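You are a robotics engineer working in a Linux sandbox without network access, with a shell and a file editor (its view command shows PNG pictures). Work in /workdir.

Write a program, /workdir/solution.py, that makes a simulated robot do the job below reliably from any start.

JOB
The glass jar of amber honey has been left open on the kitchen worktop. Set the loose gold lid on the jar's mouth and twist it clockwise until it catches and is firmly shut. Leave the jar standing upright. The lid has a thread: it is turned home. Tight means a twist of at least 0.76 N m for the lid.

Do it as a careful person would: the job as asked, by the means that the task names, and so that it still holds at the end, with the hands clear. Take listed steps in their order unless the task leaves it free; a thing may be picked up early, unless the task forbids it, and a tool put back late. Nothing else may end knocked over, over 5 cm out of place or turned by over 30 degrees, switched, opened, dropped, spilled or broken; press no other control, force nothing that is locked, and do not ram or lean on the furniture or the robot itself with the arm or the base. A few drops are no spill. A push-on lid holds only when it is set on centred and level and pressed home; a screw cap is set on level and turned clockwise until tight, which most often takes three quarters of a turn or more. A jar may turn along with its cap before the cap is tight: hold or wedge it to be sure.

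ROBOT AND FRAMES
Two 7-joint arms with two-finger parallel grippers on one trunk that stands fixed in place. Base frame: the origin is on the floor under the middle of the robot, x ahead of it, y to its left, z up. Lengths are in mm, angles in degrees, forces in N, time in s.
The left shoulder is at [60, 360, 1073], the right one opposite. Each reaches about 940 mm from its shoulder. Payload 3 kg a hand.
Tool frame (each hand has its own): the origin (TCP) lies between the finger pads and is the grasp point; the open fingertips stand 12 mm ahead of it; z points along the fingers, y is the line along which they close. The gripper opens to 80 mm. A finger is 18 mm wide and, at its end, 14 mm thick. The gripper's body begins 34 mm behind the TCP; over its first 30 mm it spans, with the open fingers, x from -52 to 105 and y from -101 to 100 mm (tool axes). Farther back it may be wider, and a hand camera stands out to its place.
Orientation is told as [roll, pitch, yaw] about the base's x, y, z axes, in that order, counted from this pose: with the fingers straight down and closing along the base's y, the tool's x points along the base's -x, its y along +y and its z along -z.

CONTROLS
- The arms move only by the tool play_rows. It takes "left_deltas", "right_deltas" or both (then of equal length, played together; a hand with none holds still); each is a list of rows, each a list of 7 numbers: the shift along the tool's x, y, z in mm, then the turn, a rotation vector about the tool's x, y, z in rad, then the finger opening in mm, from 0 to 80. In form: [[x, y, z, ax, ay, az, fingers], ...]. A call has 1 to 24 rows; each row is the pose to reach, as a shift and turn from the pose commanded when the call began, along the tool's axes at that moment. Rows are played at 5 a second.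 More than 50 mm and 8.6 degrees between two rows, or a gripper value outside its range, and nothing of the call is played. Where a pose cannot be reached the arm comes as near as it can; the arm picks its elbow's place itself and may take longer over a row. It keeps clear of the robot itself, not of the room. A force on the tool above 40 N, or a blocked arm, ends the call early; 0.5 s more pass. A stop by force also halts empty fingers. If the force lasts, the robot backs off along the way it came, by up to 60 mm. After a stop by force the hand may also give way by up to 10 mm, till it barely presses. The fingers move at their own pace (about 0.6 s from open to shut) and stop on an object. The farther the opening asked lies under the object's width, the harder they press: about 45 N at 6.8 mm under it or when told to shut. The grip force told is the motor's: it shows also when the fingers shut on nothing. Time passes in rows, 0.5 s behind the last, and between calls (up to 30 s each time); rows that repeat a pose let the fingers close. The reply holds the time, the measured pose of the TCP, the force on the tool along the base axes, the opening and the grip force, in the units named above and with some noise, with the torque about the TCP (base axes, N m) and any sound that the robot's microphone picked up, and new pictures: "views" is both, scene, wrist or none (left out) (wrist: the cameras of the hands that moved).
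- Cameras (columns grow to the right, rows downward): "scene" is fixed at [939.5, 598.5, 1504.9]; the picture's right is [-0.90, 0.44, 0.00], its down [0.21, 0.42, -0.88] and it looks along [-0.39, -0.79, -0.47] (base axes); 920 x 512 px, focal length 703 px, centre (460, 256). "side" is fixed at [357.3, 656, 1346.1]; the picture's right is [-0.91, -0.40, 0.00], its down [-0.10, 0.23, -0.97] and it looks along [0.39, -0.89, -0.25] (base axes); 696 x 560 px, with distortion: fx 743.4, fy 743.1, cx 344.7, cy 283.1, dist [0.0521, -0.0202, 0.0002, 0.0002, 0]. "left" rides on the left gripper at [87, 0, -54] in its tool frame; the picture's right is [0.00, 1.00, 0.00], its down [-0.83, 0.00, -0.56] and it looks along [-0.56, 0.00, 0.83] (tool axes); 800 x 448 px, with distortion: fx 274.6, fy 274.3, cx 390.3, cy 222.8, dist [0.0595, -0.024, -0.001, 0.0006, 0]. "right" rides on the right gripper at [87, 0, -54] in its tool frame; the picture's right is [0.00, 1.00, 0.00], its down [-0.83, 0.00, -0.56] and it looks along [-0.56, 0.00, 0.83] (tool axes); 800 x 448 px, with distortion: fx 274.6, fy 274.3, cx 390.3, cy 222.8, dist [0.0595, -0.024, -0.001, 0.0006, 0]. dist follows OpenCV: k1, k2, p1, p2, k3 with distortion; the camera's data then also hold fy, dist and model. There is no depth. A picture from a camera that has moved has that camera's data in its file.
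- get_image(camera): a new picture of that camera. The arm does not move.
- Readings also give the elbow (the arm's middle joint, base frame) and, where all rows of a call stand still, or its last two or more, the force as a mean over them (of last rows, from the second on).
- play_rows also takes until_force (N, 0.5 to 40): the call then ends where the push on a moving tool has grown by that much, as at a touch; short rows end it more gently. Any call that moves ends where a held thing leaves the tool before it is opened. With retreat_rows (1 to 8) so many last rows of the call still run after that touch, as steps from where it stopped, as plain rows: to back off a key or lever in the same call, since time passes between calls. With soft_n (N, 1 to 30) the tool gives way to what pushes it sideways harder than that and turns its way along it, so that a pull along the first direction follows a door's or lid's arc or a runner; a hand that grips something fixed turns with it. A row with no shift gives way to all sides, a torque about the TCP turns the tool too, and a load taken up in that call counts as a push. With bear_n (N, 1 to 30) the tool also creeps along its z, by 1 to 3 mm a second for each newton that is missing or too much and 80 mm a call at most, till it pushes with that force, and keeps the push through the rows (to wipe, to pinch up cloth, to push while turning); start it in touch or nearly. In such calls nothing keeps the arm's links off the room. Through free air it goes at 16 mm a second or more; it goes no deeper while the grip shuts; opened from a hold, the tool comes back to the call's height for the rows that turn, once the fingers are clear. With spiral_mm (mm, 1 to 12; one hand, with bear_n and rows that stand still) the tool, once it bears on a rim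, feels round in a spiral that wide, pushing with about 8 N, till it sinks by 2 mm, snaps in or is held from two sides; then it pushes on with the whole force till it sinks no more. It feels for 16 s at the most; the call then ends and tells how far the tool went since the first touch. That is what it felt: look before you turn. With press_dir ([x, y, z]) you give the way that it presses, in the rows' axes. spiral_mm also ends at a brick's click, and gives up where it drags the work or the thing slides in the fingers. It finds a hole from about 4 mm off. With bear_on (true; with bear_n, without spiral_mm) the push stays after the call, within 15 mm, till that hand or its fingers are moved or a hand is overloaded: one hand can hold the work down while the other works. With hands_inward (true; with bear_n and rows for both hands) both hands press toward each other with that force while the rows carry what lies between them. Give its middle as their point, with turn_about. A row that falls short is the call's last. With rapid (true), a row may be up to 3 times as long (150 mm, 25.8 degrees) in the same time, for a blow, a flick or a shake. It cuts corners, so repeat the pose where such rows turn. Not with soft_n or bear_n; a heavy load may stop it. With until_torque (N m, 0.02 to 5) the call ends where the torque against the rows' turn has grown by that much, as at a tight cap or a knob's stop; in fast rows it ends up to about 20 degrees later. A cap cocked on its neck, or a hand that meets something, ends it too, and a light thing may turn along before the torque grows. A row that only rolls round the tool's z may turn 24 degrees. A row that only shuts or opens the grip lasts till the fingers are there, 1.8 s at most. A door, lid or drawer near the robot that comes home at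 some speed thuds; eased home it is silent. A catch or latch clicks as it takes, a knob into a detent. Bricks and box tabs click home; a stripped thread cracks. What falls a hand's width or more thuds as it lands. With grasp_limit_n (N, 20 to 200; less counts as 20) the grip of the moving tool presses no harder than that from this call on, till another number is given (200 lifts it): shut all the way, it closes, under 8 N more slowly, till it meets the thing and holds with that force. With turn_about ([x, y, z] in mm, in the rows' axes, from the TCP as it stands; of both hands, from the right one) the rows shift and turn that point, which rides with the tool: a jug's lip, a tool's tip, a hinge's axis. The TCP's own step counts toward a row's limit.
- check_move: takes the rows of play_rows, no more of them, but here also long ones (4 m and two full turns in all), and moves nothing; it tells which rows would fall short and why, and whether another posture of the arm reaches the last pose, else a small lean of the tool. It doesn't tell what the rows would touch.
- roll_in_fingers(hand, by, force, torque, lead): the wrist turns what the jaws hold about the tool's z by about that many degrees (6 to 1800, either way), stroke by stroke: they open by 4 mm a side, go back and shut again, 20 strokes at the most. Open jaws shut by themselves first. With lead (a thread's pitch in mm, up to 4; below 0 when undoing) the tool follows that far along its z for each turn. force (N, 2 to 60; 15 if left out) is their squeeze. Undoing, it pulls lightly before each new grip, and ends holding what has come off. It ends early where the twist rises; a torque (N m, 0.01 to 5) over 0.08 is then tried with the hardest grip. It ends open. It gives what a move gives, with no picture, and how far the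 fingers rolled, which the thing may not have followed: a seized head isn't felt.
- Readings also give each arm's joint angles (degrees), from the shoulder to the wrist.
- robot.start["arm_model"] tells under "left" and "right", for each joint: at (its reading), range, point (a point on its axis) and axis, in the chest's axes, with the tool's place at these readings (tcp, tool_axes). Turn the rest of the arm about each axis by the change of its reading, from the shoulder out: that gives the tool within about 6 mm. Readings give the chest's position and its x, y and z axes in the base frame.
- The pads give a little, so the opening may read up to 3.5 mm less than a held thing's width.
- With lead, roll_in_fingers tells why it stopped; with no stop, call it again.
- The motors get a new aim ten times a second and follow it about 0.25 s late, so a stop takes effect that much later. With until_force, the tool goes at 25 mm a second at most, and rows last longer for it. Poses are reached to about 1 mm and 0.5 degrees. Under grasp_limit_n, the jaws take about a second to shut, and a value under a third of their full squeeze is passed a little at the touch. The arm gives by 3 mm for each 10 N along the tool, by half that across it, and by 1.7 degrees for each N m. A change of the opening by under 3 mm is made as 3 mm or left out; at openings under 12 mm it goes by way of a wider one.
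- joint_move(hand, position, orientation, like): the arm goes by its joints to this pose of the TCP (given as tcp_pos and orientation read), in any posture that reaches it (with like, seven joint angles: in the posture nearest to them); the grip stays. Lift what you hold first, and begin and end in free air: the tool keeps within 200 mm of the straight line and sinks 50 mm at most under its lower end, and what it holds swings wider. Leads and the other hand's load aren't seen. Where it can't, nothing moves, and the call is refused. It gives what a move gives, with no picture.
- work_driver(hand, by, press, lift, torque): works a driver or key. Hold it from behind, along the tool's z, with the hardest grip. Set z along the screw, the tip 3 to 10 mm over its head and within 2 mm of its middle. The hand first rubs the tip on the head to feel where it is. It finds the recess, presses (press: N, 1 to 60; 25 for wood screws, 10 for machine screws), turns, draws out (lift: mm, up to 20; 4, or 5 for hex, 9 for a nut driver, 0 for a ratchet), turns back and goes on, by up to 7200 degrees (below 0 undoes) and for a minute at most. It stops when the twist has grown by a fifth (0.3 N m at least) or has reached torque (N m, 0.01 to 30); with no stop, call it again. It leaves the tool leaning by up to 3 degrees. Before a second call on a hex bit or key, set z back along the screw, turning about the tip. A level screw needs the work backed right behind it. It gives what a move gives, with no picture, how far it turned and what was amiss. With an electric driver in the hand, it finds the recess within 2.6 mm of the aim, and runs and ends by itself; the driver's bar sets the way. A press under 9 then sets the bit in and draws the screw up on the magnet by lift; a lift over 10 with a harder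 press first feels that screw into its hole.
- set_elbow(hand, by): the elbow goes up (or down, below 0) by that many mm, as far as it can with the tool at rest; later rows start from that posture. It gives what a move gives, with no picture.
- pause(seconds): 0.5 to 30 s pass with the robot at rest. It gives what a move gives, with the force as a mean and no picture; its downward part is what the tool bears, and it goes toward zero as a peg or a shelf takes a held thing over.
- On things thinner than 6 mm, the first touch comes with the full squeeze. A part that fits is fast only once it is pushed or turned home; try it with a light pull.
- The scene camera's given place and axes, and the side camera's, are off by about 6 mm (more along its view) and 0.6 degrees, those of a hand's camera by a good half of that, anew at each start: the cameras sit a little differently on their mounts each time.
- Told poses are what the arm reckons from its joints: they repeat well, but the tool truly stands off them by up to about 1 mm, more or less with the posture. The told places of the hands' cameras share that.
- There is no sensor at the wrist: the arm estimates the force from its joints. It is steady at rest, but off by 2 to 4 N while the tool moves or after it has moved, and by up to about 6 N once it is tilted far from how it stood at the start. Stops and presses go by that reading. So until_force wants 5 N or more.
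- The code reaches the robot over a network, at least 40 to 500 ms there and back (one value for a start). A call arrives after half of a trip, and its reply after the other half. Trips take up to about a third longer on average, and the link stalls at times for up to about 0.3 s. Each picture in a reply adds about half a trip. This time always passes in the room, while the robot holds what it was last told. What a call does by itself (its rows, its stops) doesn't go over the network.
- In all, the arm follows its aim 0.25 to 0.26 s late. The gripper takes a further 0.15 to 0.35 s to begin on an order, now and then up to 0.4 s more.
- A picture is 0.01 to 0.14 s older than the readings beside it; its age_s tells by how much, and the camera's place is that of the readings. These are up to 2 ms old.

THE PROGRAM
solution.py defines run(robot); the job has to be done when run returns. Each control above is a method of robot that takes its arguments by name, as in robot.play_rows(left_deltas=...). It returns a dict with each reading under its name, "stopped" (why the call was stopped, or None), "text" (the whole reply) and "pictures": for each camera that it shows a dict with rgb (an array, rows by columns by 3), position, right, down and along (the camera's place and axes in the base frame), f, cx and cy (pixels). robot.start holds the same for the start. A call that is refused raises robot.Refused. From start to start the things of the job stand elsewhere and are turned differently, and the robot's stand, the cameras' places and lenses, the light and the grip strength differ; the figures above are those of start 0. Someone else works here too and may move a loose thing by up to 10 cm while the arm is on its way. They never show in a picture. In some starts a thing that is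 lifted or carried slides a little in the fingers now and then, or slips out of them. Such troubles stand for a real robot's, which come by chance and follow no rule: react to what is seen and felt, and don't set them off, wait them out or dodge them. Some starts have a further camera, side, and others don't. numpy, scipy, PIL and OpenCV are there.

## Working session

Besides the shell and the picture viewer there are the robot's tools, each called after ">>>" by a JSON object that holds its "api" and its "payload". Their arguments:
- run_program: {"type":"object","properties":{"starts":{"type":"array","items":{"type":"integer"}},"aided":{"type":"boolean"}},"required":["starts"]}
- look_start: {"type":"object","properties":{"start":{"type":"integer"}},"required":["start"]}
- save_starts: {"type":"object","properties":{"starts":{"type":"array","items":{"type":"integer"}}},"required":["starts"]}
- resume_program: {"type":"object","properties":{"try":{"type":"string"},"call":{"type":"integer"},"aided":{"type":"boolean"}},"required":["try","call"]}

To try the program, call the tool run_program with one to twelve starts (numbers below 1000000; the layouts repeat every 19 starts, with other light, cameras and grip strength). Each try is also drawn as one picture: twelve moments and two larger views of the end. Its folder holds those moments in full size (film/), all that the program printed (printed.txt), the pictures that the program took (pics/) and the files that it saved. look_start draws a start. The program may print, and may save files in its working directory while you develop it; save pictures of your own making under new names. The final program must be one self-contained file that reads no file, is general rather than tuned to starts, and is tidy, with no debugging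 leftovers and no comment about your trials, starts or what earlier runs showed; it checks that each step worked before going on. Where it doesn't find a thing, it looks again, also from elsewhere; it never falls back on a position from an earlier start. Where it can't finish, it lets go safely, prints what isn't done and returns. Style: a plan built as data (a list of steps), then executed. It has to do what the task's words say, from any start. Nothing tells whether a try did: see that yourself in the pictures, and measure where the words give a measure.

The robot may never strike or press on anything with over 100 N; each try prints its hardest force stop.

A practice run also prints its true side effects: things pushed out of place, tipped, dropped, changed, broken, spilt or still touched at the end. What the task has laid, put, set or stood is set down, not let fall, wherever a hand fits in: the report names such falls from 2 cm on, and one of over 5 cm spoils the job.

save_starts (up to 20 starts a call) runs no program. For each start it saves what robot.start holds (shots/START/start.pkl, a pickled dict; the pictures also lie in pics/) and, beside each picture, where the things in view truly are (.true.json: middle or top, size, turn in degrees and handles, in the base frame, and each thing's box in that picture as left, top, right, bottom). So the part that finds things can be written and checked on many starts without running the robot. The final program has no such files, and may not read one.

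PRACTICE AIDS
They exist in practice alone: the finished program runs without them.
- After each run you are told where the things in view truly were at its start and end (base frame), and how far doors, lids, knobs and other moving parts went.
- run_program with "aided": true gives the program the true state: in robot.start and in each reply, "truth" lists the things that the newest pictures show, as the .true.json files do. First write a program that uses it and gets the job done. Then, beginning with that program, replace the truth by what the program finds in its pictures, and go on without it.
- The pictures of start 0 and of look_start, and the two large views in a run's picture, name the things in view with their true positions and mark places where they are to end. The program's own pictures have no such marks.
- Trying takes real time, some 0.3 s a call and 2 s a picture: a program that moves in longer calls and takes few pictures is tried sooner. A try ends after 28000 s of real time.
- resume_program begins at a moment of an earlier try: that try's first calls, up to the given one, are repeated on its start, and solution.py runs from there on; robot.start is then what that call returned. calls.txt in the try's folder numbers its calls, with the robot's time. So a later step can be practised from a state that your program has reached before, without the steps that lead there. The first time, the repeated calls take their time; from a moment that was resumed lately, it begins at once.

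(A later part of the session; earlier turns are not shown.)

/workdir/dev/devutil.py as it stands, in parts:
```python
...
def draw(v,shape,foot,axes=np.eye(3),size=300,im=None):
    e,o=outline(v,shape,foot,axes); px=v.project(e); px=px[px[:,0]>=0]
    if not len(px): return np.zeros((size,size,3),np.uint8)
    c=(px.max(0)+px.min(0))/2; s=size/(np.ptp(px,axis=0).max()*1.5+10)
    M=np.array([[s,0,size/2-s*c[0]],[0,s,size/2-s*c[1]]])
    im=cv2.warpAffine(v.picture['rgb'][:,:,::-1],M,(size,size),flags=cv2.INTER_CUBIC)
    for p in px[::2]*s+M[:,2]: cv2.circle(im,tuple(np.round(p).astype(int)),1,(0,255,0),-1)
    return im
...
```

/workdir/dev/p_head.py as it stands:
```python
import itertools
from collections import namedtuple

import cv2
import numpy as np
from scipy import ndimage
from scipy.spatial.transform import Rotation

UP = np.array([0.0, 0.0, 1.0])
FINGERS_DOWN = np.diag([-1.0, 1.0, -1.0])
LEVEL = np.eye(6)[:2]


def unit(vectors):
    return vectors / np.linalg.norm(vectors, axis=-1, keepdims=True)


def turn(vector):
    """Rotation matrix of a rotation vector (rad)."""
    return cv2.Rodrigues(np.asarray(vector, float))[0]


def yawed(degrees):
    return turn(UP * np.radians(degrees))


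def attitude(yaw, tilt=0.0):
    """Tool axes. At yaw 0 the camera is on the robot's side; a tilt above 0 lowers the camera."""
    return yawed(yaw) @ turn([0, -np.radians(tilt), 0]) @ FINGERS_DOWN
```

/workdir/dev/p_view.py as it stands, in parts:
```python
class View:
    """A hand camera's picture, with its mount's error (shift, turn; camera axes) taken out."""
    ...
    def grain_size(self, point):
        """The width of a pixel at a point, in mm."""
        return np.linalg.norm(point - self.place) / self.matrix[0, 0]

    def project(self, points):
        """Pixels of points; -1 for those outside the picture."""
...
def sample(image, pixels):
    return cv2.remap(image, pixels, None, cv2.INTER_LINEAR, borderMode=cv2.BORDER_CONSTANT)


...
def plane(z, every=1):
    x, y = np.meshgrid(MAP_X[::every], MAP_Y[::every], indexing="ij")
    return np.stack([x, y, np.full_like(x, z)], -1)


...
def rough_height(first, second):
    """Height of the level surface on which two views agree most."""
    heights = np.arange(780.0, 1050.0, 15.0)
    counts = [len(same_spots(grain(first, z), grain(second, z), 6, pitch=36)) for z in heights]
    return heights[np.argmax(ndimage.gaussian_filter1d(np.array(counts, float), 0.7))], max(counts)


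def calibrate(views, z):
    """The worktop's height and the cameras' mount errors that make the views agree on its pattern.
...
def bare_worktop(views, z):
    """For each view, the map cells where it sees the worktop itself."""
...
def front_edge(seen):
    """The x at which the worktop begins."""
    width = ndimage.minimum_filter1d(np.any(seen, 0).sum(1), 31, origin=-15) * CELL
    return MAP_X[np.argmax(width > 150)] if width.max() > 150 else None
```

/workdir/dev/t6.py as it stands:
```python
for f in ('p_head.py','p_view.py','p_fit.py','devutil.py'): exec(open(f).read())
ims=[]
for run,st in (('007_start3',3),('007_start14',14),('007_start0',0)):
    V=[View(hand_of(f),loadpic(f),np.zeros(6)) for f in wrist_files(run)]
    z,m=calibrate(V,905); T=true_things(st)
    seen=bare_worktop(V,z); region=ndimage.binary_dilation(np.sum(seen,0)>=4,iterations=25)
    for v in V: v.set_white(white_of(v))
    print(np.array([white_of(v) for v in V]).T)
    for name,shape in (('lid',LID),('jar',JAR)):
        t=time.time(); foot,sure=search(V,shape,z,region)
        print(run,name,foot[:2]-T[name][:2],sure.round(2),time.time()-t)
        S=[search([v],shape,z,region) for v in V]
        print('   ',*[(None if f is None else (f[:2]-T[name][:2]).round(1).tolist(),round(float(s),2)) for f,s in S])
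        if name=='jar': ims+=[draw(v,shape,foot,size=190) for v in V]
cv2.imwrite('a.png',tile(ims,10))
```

View /workdir/dev/b.png

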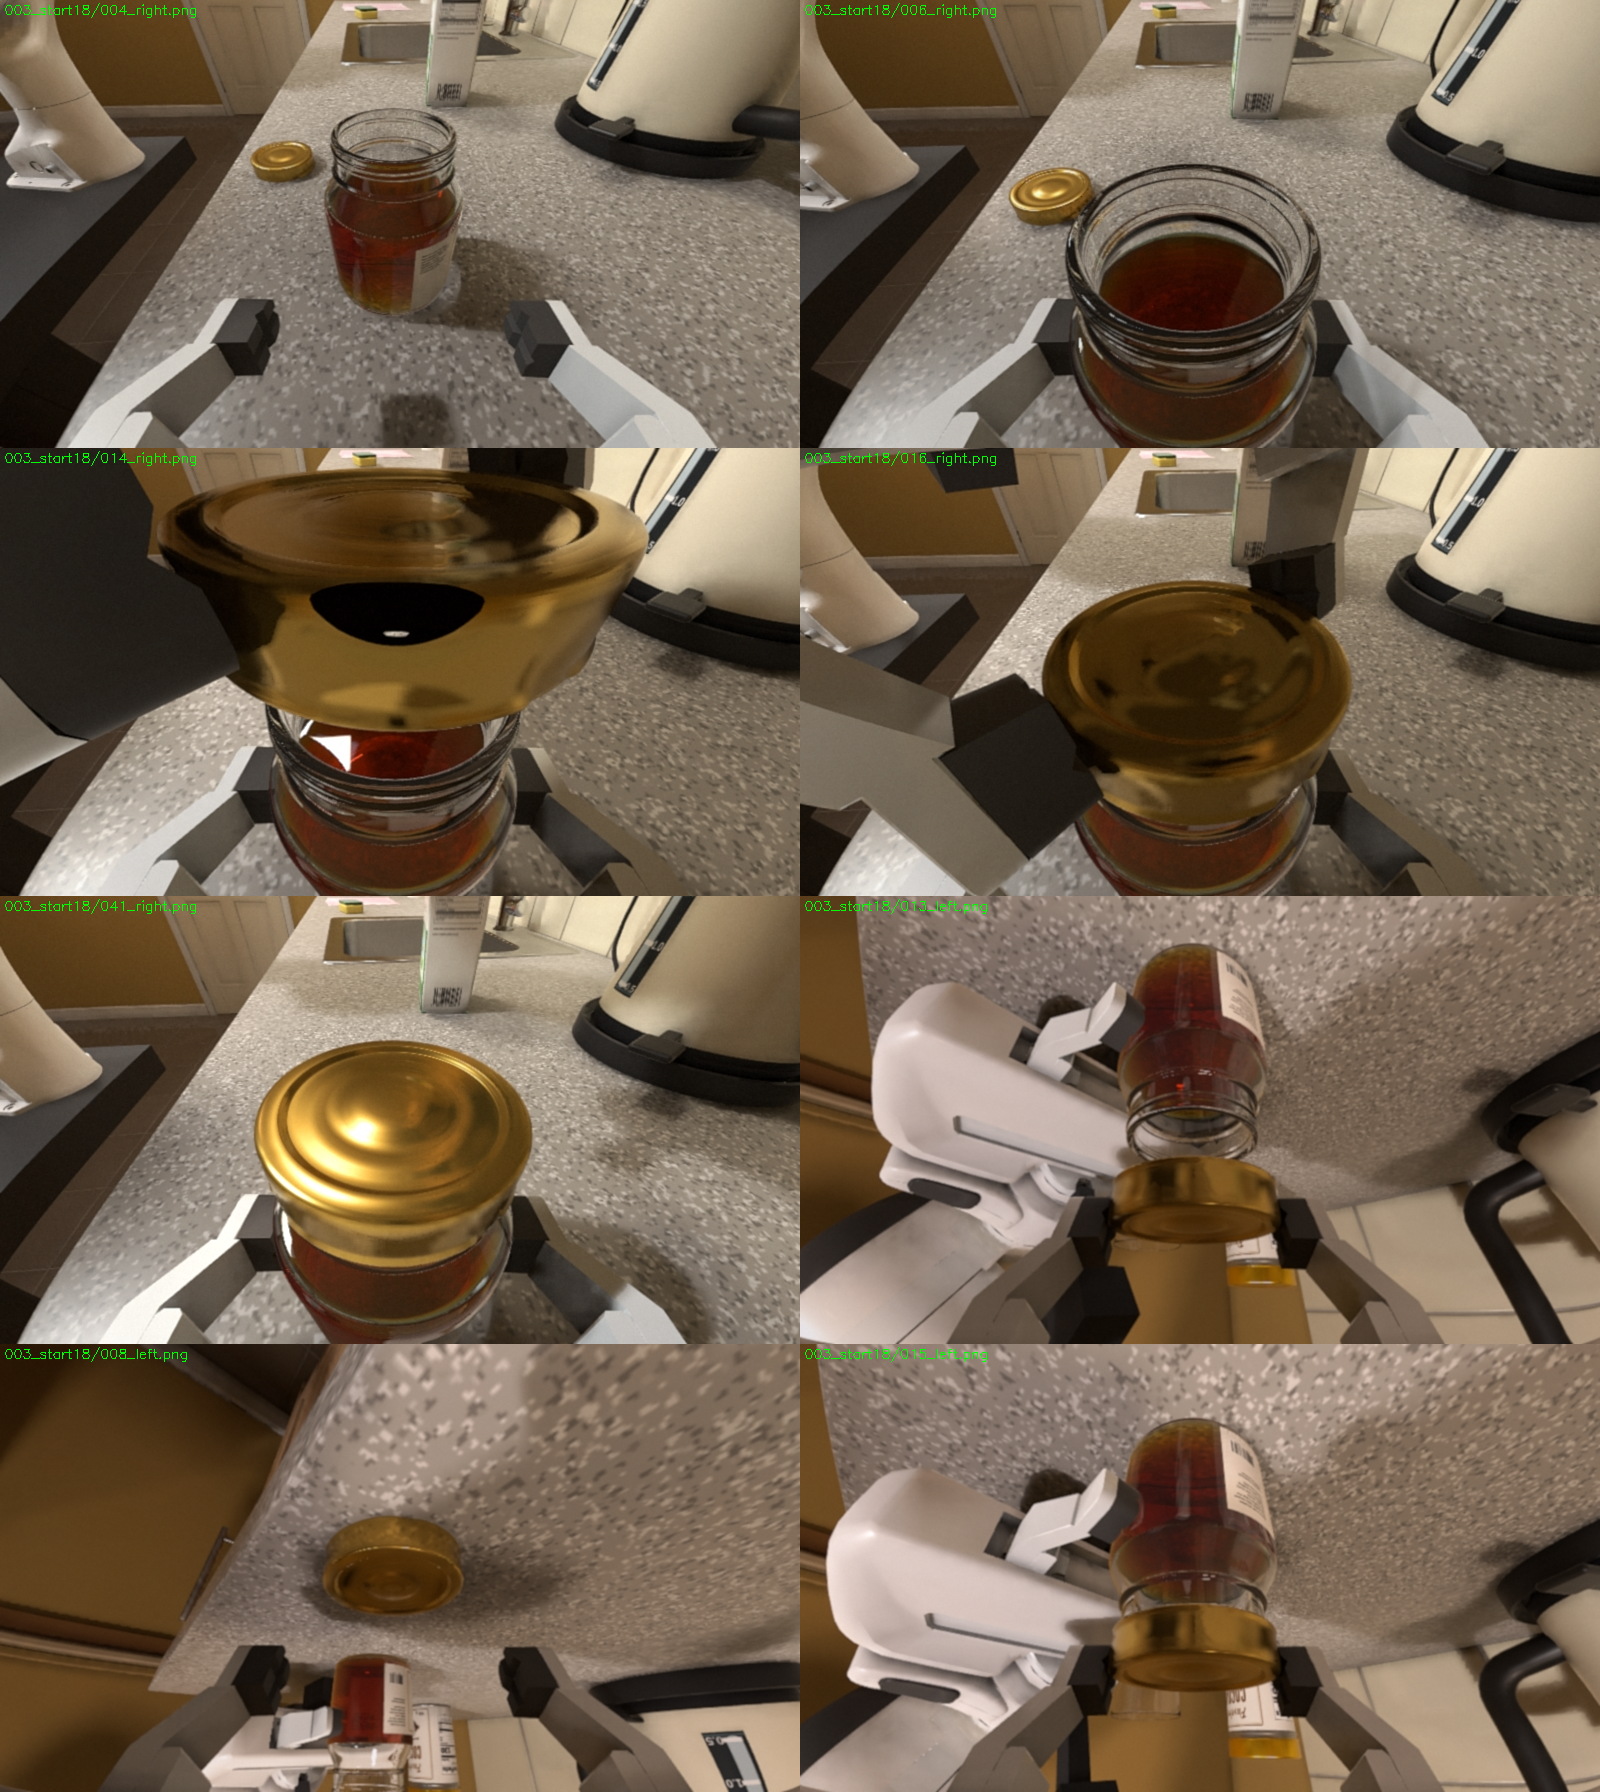

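```bash
cd /workdir/dev; cat > p_fit.py <<'E'


# A shape is a list of parts. A part is the hull of some circles (radius, height over the thing's foot)
# together with the View map in which it stands out.
Part = namedtuple("Part", "rings tint")
LID = [Part([(29.7, 0.0), (29.7, 12.0), (28.0, 14.0)], "gold")]
RIM = [Part([(27.5, 94.5), (26.5, 96.0)], "dark")]
JAR = [Part([(33.0, 56.0), (33.0, 59.0)], "amber"), Part([(31.0, 4.0), (33.0, 8.0), (33.0, 59.0)], "amber")] + RIM


def outline(view, part, foot, axes=np.eye(3), count=120):
    """Points on a part's silhouette, and the directions that lead out of it across the line of sight."""
    angle = np.linspace(0, 2 * np.pi, 72, endpoint=False)
    points = foot + np.concatenate([np.c_[r * np.cos(angle), r * np.sin(angle), np.full(72, h)]
                                    for r, h in part.rings]) @ axes.T
    sight = unit(points.mean(0) - view.place)
    across = np.linalg.svd(sight[None])[2][1:]
    flat = (points - view.place) @ across.T / ((points - view.place) @ sight)[:, None]
    corners = cv2.convexHull((1e3 * flat).astype(np.float32), returnPoints=False).ravel()
    corners = np.r_[corners, corners[0]]
    run = np.r_[0, np.cumsum(np.linalg.norm(np.diff(flat[corners], axis=0), axis=1))]
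    marks = np.linspace(0, run[-1], count, endpoint=False)
    edge = np.stack([np.interp(marks, run, points[corners, k]) for k in range(3)], 1)
    out = unit(np.cross(np.roll(edge, -1, 0) - np.roll(edge, 1, 0), edge - view.place))
    return edge, out * np.sign(np.sum(out * (edge - edge.mean(0))))


def contrast(view, part, edge, out, gap):
    """How much more of the part's tint lies just inside these edge points than just outside."""
    inner, outer = view.project(edge - gap * out), view.project(edge + gap * out)
    tint = view.tint[part.tint]
    return np.clip(sample(tint, inner) - sample(tint, outer), -0.3, 0.3) * (inner[..., 0] >= 0) * (outer[..., 0] >= 0)


def fit(views, shape, foot, moves=LEVEL, span=12.0):
    """Fit a shape's outline. `moves` lists the shifts and turns (6-vectors) that it is free to make.

    Returns its foot, its axes and the share of the outline that lies on a clear edge, view by view.
    """
    axes = np.eye(3)
    pairs = list(itertools.product(views, shape))
    for stride, count in ((span / 6, 6), (span / 24, 4)):
        shifts = stride * np.array(list(itertools.product(range(-count, count + 1), range(-count, count + 1), [0])))
        total = 0
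        for view, part in pairs:
            edge, out = outline(view, part, foot)
            gap = max(stride, 2 * view.grain_size(foot))
            total = total + contrast(view, part, edge + shifts[:, None], out, gap).sum(1)
        foot = foot + shifts[np.argmax(total)]
    for reach in (3.0, 2.0, 1.2, 0.8, 0.8):
        slopes, offsets, weights = [], [], []
        for view, part in pairs:
            edge, out = outline(view, part, foot, axes)
            pixel = view.grain_size(foot)
            along = np.linspace(-1, 1, 41) * max(reach, 3 * pixel)
            profile = contrast(view, part, edge + along[:, None, None] * out, out, 1.5 * pixel)
            profile = ndimage.gaussian_filter(profile, (3.0, 0.6), mode=("nearest", "wrap"))
            best = profile.argmax(0)
            offsets.append(along[best])
            weights.append(np.clip(profile.max(0) / 0.08 - 0.4, 0, 1) * (best > 0) * (best < 40)
                           / (1 + (2 * along[best] / along[-1]) ** 2) ** 2)
            slopes.append(np.c_[out, np.cross(edge - foot, out)] @ moves.T)
        slope, offset, weight = map(np.concatenate, (slopes, offsets, weights))
        step = np.linalg.solve(slope.T @ (slope * weight[:, None]) + 0.05 * np.eye(len(moves)),
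                               slope.T @ (offset * weight)) @ moves
        foot, axes = foot + step[:3], turn(step[3:]) @ axes
    return foot, axes, (weight > 0.2).reshape(len(views), -1).mean(1)


def search(views, shape, z, region):
    """Foot of the best match for a shape that stands on the map cells `region`, and how sure that is."""
    height = shape[0].rings[-1][1] - 3
    cells = plane(z + height, 2)
    votes = sum(sample(view.tint[shape[0].tint], view.project(cells)) for view in views) / len(views)
    votes = cv2.GaussianBlur(votes, (0, 0), 4) * region[::2, ::2]
    peaks = np.argwhere((votes == ndimage.maximum_filter(votes, 11)) & (votes > 0.04))
    best, sure = None, 0.0
    for i, j in sorted(peaks, key=lambda peak: -votes[tuple(peak)])[:5]:
        foot, _, shares = fit(views, shape, cells[i, j] - height * UP, span=36)
        share = np.sort(shares)[len(shares) // 2:].mean()
        if share > sure:
            best, sure = foot, share
    return best, sure
E
python3 - <<'E'
s=open('/workdir/dev/devutil.py').read()
s=s.replace("e,o=outline(v,shape,foot,axes); px=v.project(e)","e=np.concatenate([outline(v,p,foot,axes)[0] for p in shape]); px=v.project(e)")
open('/workdir/dev/devutil.py','w').write(s)
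E
python3 t6.py
```

```text
[[ 0.13  0.12  0.14  0.12  0.13  0.11  0.13  0.11  0.14  0.12]
 [ 0.01  0.01  0.01  0.01  0.    0.01  0.    0.01  0.01  0.01]
 [-0.14 -0.13 -0.14 -0.13 -0.13 -0.12 -0.14 -0.12 -0.15 -0.13]]
007_start3 lid [0.84 1.38] 0.91 0.48274922370910645
    ([550.6, -471.3], 0.57) ([0.5, 0.3], 0.92) ([-0.6, -2.9], 0.57) ([0.4, 0.3], 0.91) ([409.8, -571.4], 0.67) ([-0.9, 1.6], 0.86) ([-23.3, 301.8], 0.56) ([354.1, -557.7], 0.47) ([0.9, 1.9], 0.66) ([-2.4, -0.4], 0.68)
007_start3 jar [-1.32 -0.52] 0.58 1.2374417781829834
    ([-41.6, 20.9], 0.46) ([-0.8, 0.8], 0.42) ([-3.2, -4.5], 0.34) ([-1.2, 0.7], 0.59) ([-300.0, 99.7], 0.28) ([-1.7, -0.6], 0.59) ([-4.4, 6.9], 0.39) ([-1.6, -0.8], 0.4) ([-0.8, -1.7], 0.59) ([-1.6, -1.0], 0.61)
[[ 0.15  0.11  0.16  0.12  0.15  0.11  0.16  0.12  0.16  0.13]
 [ 0.    0.    0.    0.    0.   -0.    0.   -0.    0.01  0.  ]
 [-0.15 -0.11 -0.16 -0.12 -0.15 -0.11 -0.16 -0.11 -0.17 -0.13]]
007_start14 lid [ 0.51 -0.3 ] 0.94 0.42771029472351074
    ([-0.0, -0.6], 1.0) ([0.9, 0.4], 0.93) ([-0.2, -1.9], 0.72) ([0.2, 2.5], 0.68) ([-1.0, -1.3], 0.69) ([-0.5, -1.2], 0.65) ([0.5, -2.3], 0.63) ([516.1, -432.9], 0.44) ([0.2, -0.5], 0.93) ([0.4, 0.9], 1.0)
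007_start14 jar [-0.72 -0.72] 0.53 1.1797211170196533
    ([-0.1, -1.5], 0.58) ([-76.4, -351.1], 0.26) ([-0.4, -2.4], 0.51) ([-2.4, -5.7], 0.43) ([-0.3, -0.9], 0.59) ([-10.6, -18.6], 0.32) ([-0.8, 0.3], 0.45) ([-3.1, -13.1], 0.41) ([-2.6, 0.6], 0.49) ([-1.0, -0.7], 0.47)
[[ 0.13  0.13  0.14  0.14  0.13  0.13  0.13  0.13  0.14  0.13]
 [ 0.01  0.01  0.02  0.02  0.01  0.01  0.01  0.01  0.02  0.01]
 [-0.14 -0.14 -0.16 -0.16 -0.14 -0.14 -0.14 -0.14 -0.15 -0.15]]
007_start0 lid [1.74 0.52] 0.72 0.4730651378631592
    ([395.5, -461.3], 0.53) ([-0.2, 2.2], 0.77) ([443.0, -449.2], 0.68) ([-2.6, -1.5], 0.64) ([-1.7, -2.1], 0.68) ([-1.1, -1.1], 0.62) ([-130.7, 410.9], 0.57) ([-40.9, -467.9], 0.44) ([1.8, 0.7], 0.63) ([1.2, 0.3], 0.76)
007_start0 jar [-1.   -0.01] 0.58 1.329247236251831
    ([-21.5, 35.4], 0.52) ([-0.8, -0.6], 0.57) ([-40.3, 24.7], 0.43) ([0.2, -0.5], 0.59) ([-2.8, 38.5], 0.48) ([-1.5, -0.1], 0.6) ([-2.1, -0.5], 0.62) ([-0.7, 0.1], 0.47) ([-24.0, 39.0], 0.43) ([-0.9, -0.4], 0.56)
```

View /workdir/dev/a.png

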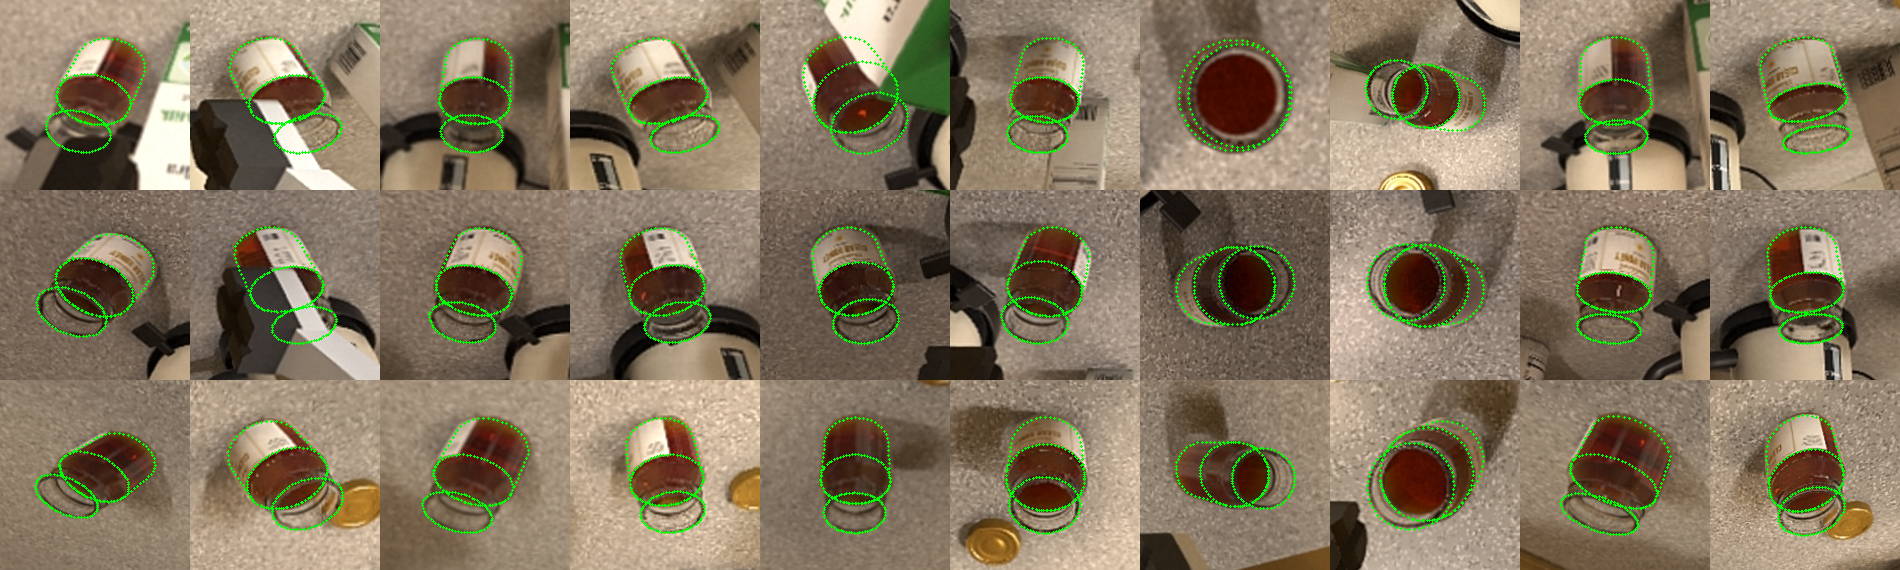

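```bash
cd /workdir/dev; cat > p_robot.py <<'E'


def pose_at(place, yaw, tilt):
    """A hand's pose: x, y, z, yaw, tilt."""
    return np.array([*place, yaw, tilt], float)


def shifted(pose, shift):
    return pose + np.r_[shift, 0, 0]


def backed(pose, distance):
    """The pose that lies this far back along the fingers."""
    return shifted(pose, -distance * attitude(*pose[3:])[:, 2])


def through(start, waypoints, step=40.0, angle=7.0):
    """Evenly spaced poses along straight lines from just after start through the waypoints."""
    path = []
    for a, b in zip([start, *waypoints], waypoints):
        count = max(1, np.linalg.norm((b - a)[:3]) / step, np.linalg.norm((b - a)[3:]) / angle)
        path += list(np.linspace(a, b, int(np.ceil(count)) + 1)[1:])
    return path


class Hands:
    """Both arms, with their latest readings."""

    def __init__(self, robot):
        self.robot, self.state = robot, dict(robot.start)
        self.opening = {hand: OPEN for hand in SIDE}

    def read(self, hand, name):
        return np.array(self.state[f"{hand}_{name}"], float)

    def axes(self, hand):
        return Rotation.from_euler("xyz", self.read(hand, "orientation"), degrees=True).as_matrix() @ FINGERS_DOWN

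    def pose(self, hand):
        _, closing, fingers = self.axes(hand).T
        lowest = -180 - 45 * SIDE[hand]
        yaw = (np.degrees(np.arctan2(-closing[0], closing[1])) - lowest) % 360 + lowest
        tilt = np.degrees(np.arctan2(fingers @ yawed(yaw)[:, 0], -fingers[2]))
        return pose_at(self.read(hand, "tcp_pos"), yaw, tilt)

    def rows(self, hand, path):
        place, axes = self.read(hand, "tcp_pos"), self.axes(hand)
        return [np.r_[(pose[:3] - place) @ axes, Rotation.from_matrix(axes.T @ attitude(*pose[3:])).as_rotvec(),
                      self.opening[hand]].tolist() for pose in path]

    def reaches(self, hand, waypoints):
        rows = self.rows(hand, through(self.pose(hand), waypoints, 1000, 60))
        return "every row is in reach" in self.robot.check_move(**{hand + "_deltas": rows})["text"]

    def play(self, paths, **options):
        """Play a path for one hand or for each. Returns why it was stopped, or None."""
        count = max(map(len, paths.values()))
        for first in range(0, count, 24):
            marks = range(first, min(first + 24, count))
            rows = {hand + "_deltas": self.rows(hand, [path[min(k, len(path) - 1)] for k in marks])
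                    for hand, path in paths.items()}
            self.state.update(self.robot.play_rows(**rows, views="none", **options))
            trace(self, paths, options)
            if self.state["stopped"]:
                break
        return self.state["stopped"]

    def travel(self, step=40.0, **waypoints):
        """Move through free air."""
        stop = self.play({hand: through(self.pose(hand), way, step) + [way[-1]] for hand, way in waypoints.items()})
        check(not stop, f"the move was stopped: {stop}")
        for hand, way in waypoints.items():
            check(np.abs(self.pose(hand) - way[-1]).max() < 6, f"the {hand} hand fell short of its goal")

    def feel(self, hand, goal, force):
        """Move gently toward a pose. Returns why it was stopped, as at a touch, or None."""
        return self.play({hand: through(self.pose(hand), [goal], 4.0)}, until_force=force)

    def set_fingers(self, hand, opening):
        """Open or shut the fingers. Returns the width at which they came to rest."""
        self.opening[hand] = opening
        self.play({hand: [self.pose(hand)]})
        return self.read(hand, "gripper_width")

    def picture(self, hand):
        return self.robot.get_image(camera=hand)["pictures"][hand]
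E
cat > p_head.py <<'E'
import itertools
from collections import namedtuple

import cv2
import numpy as np
from scipy import ndimage
from scipy.spatial.transform import Rotation

UP = np.array([0.0, 0.0, 1.0])
FINGERS_DOWN = np.diag([-1.0, 1.0, -1.0])
SIDE = {"left": 1, "right": -1}
OPEN, SHUT = 80.0, 0.0
LEVEL = np.eye(6)[:2]


class Setback(Exception):
    """A step did not work out."""


def check(condition, complaint):
    if not condition:
        raise Setback(complaint)


def unit(vectors):
    return vectors / np.linalg.norm(vectors, axis=-1, keepdims=True)


def turn(vector):
    """Rotation matrix of a rotation vector (rad)."""
    return cv2.Rodrigues(np.asarray(vector, float))[0]


def yawed(degrees):
    return turn(UP * np.radians(degrees))


def attitude(yaw, tilt=0.0):
    """Tool axes. At yaw 0 the camera is on the robot's side; a tilt above 0 lowers the camera."""
    return yawed(yaw) @ turn([0, -np.radians(tilt), 0]) @ FINGERS_DOWN
E
cat > p_trace.py <<'E'


np.set_printoptions(precision=1, suppress=True, linewidth=220)
TRUTH = {}
def note_truth(rep):
    for t in rep.get('truth', []):
        if t['name'] == 'honey jar': TRUTH['jar'] = t
        if t['name'] == 'lid' and 'size' in t and 50 < max(t['size'][:2]) < 70: TRUTH['lid'] = t
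def trace(self, paths, options):
    s = self.state
    for h, p in paths.items():
        print(f"  {s['time_s']:6.1f} {h:5} {self.pose(h)} err {self.pose(h) - p[-1]} F {self.read(h, 'contact_force')} Tz {s[h + '_ft_torque'][2]} w {s[h + '_gripper_width']} {s[h + '_finger_force']} elbow {self.read(h, 'elbow').round()} {list(options)} {s['stopped'] or ''}")
E
cat > e7.py <<'E'
def run(robot):
    H = Hands(robot); zero = np.zeros(6)
    def both(*way):
        H.travel(**{h: [pose_at([x, s * y, z], -s * yaw, tilt) for x, y, z, yaw, tilt in way] for h, s in SIDE.items()})
        return [View(h, H.picture(h), zero) for h in SIDE]
    V = both((500, 170, 1250, 0, 10))
    z, n = rough_height(*V); z, m = calibrate(V, z); e = front_edge(bare_worktop(V, z)); print(z, e)
    both((min(e + 150, 740), 200, z + 310, 85, 0))
    both((min(e + 250, 810), 150, z + 300, 195, -35))
    both((min(e + 120, 720), 200, z + 300, 90, 0), (e, 250, z + 270, 25, 20))
E
cat p_head.py p_view.py p_fit.py p_robot.py p_trace.py e7.py > ../solution.py
```

```text
(no output)
```

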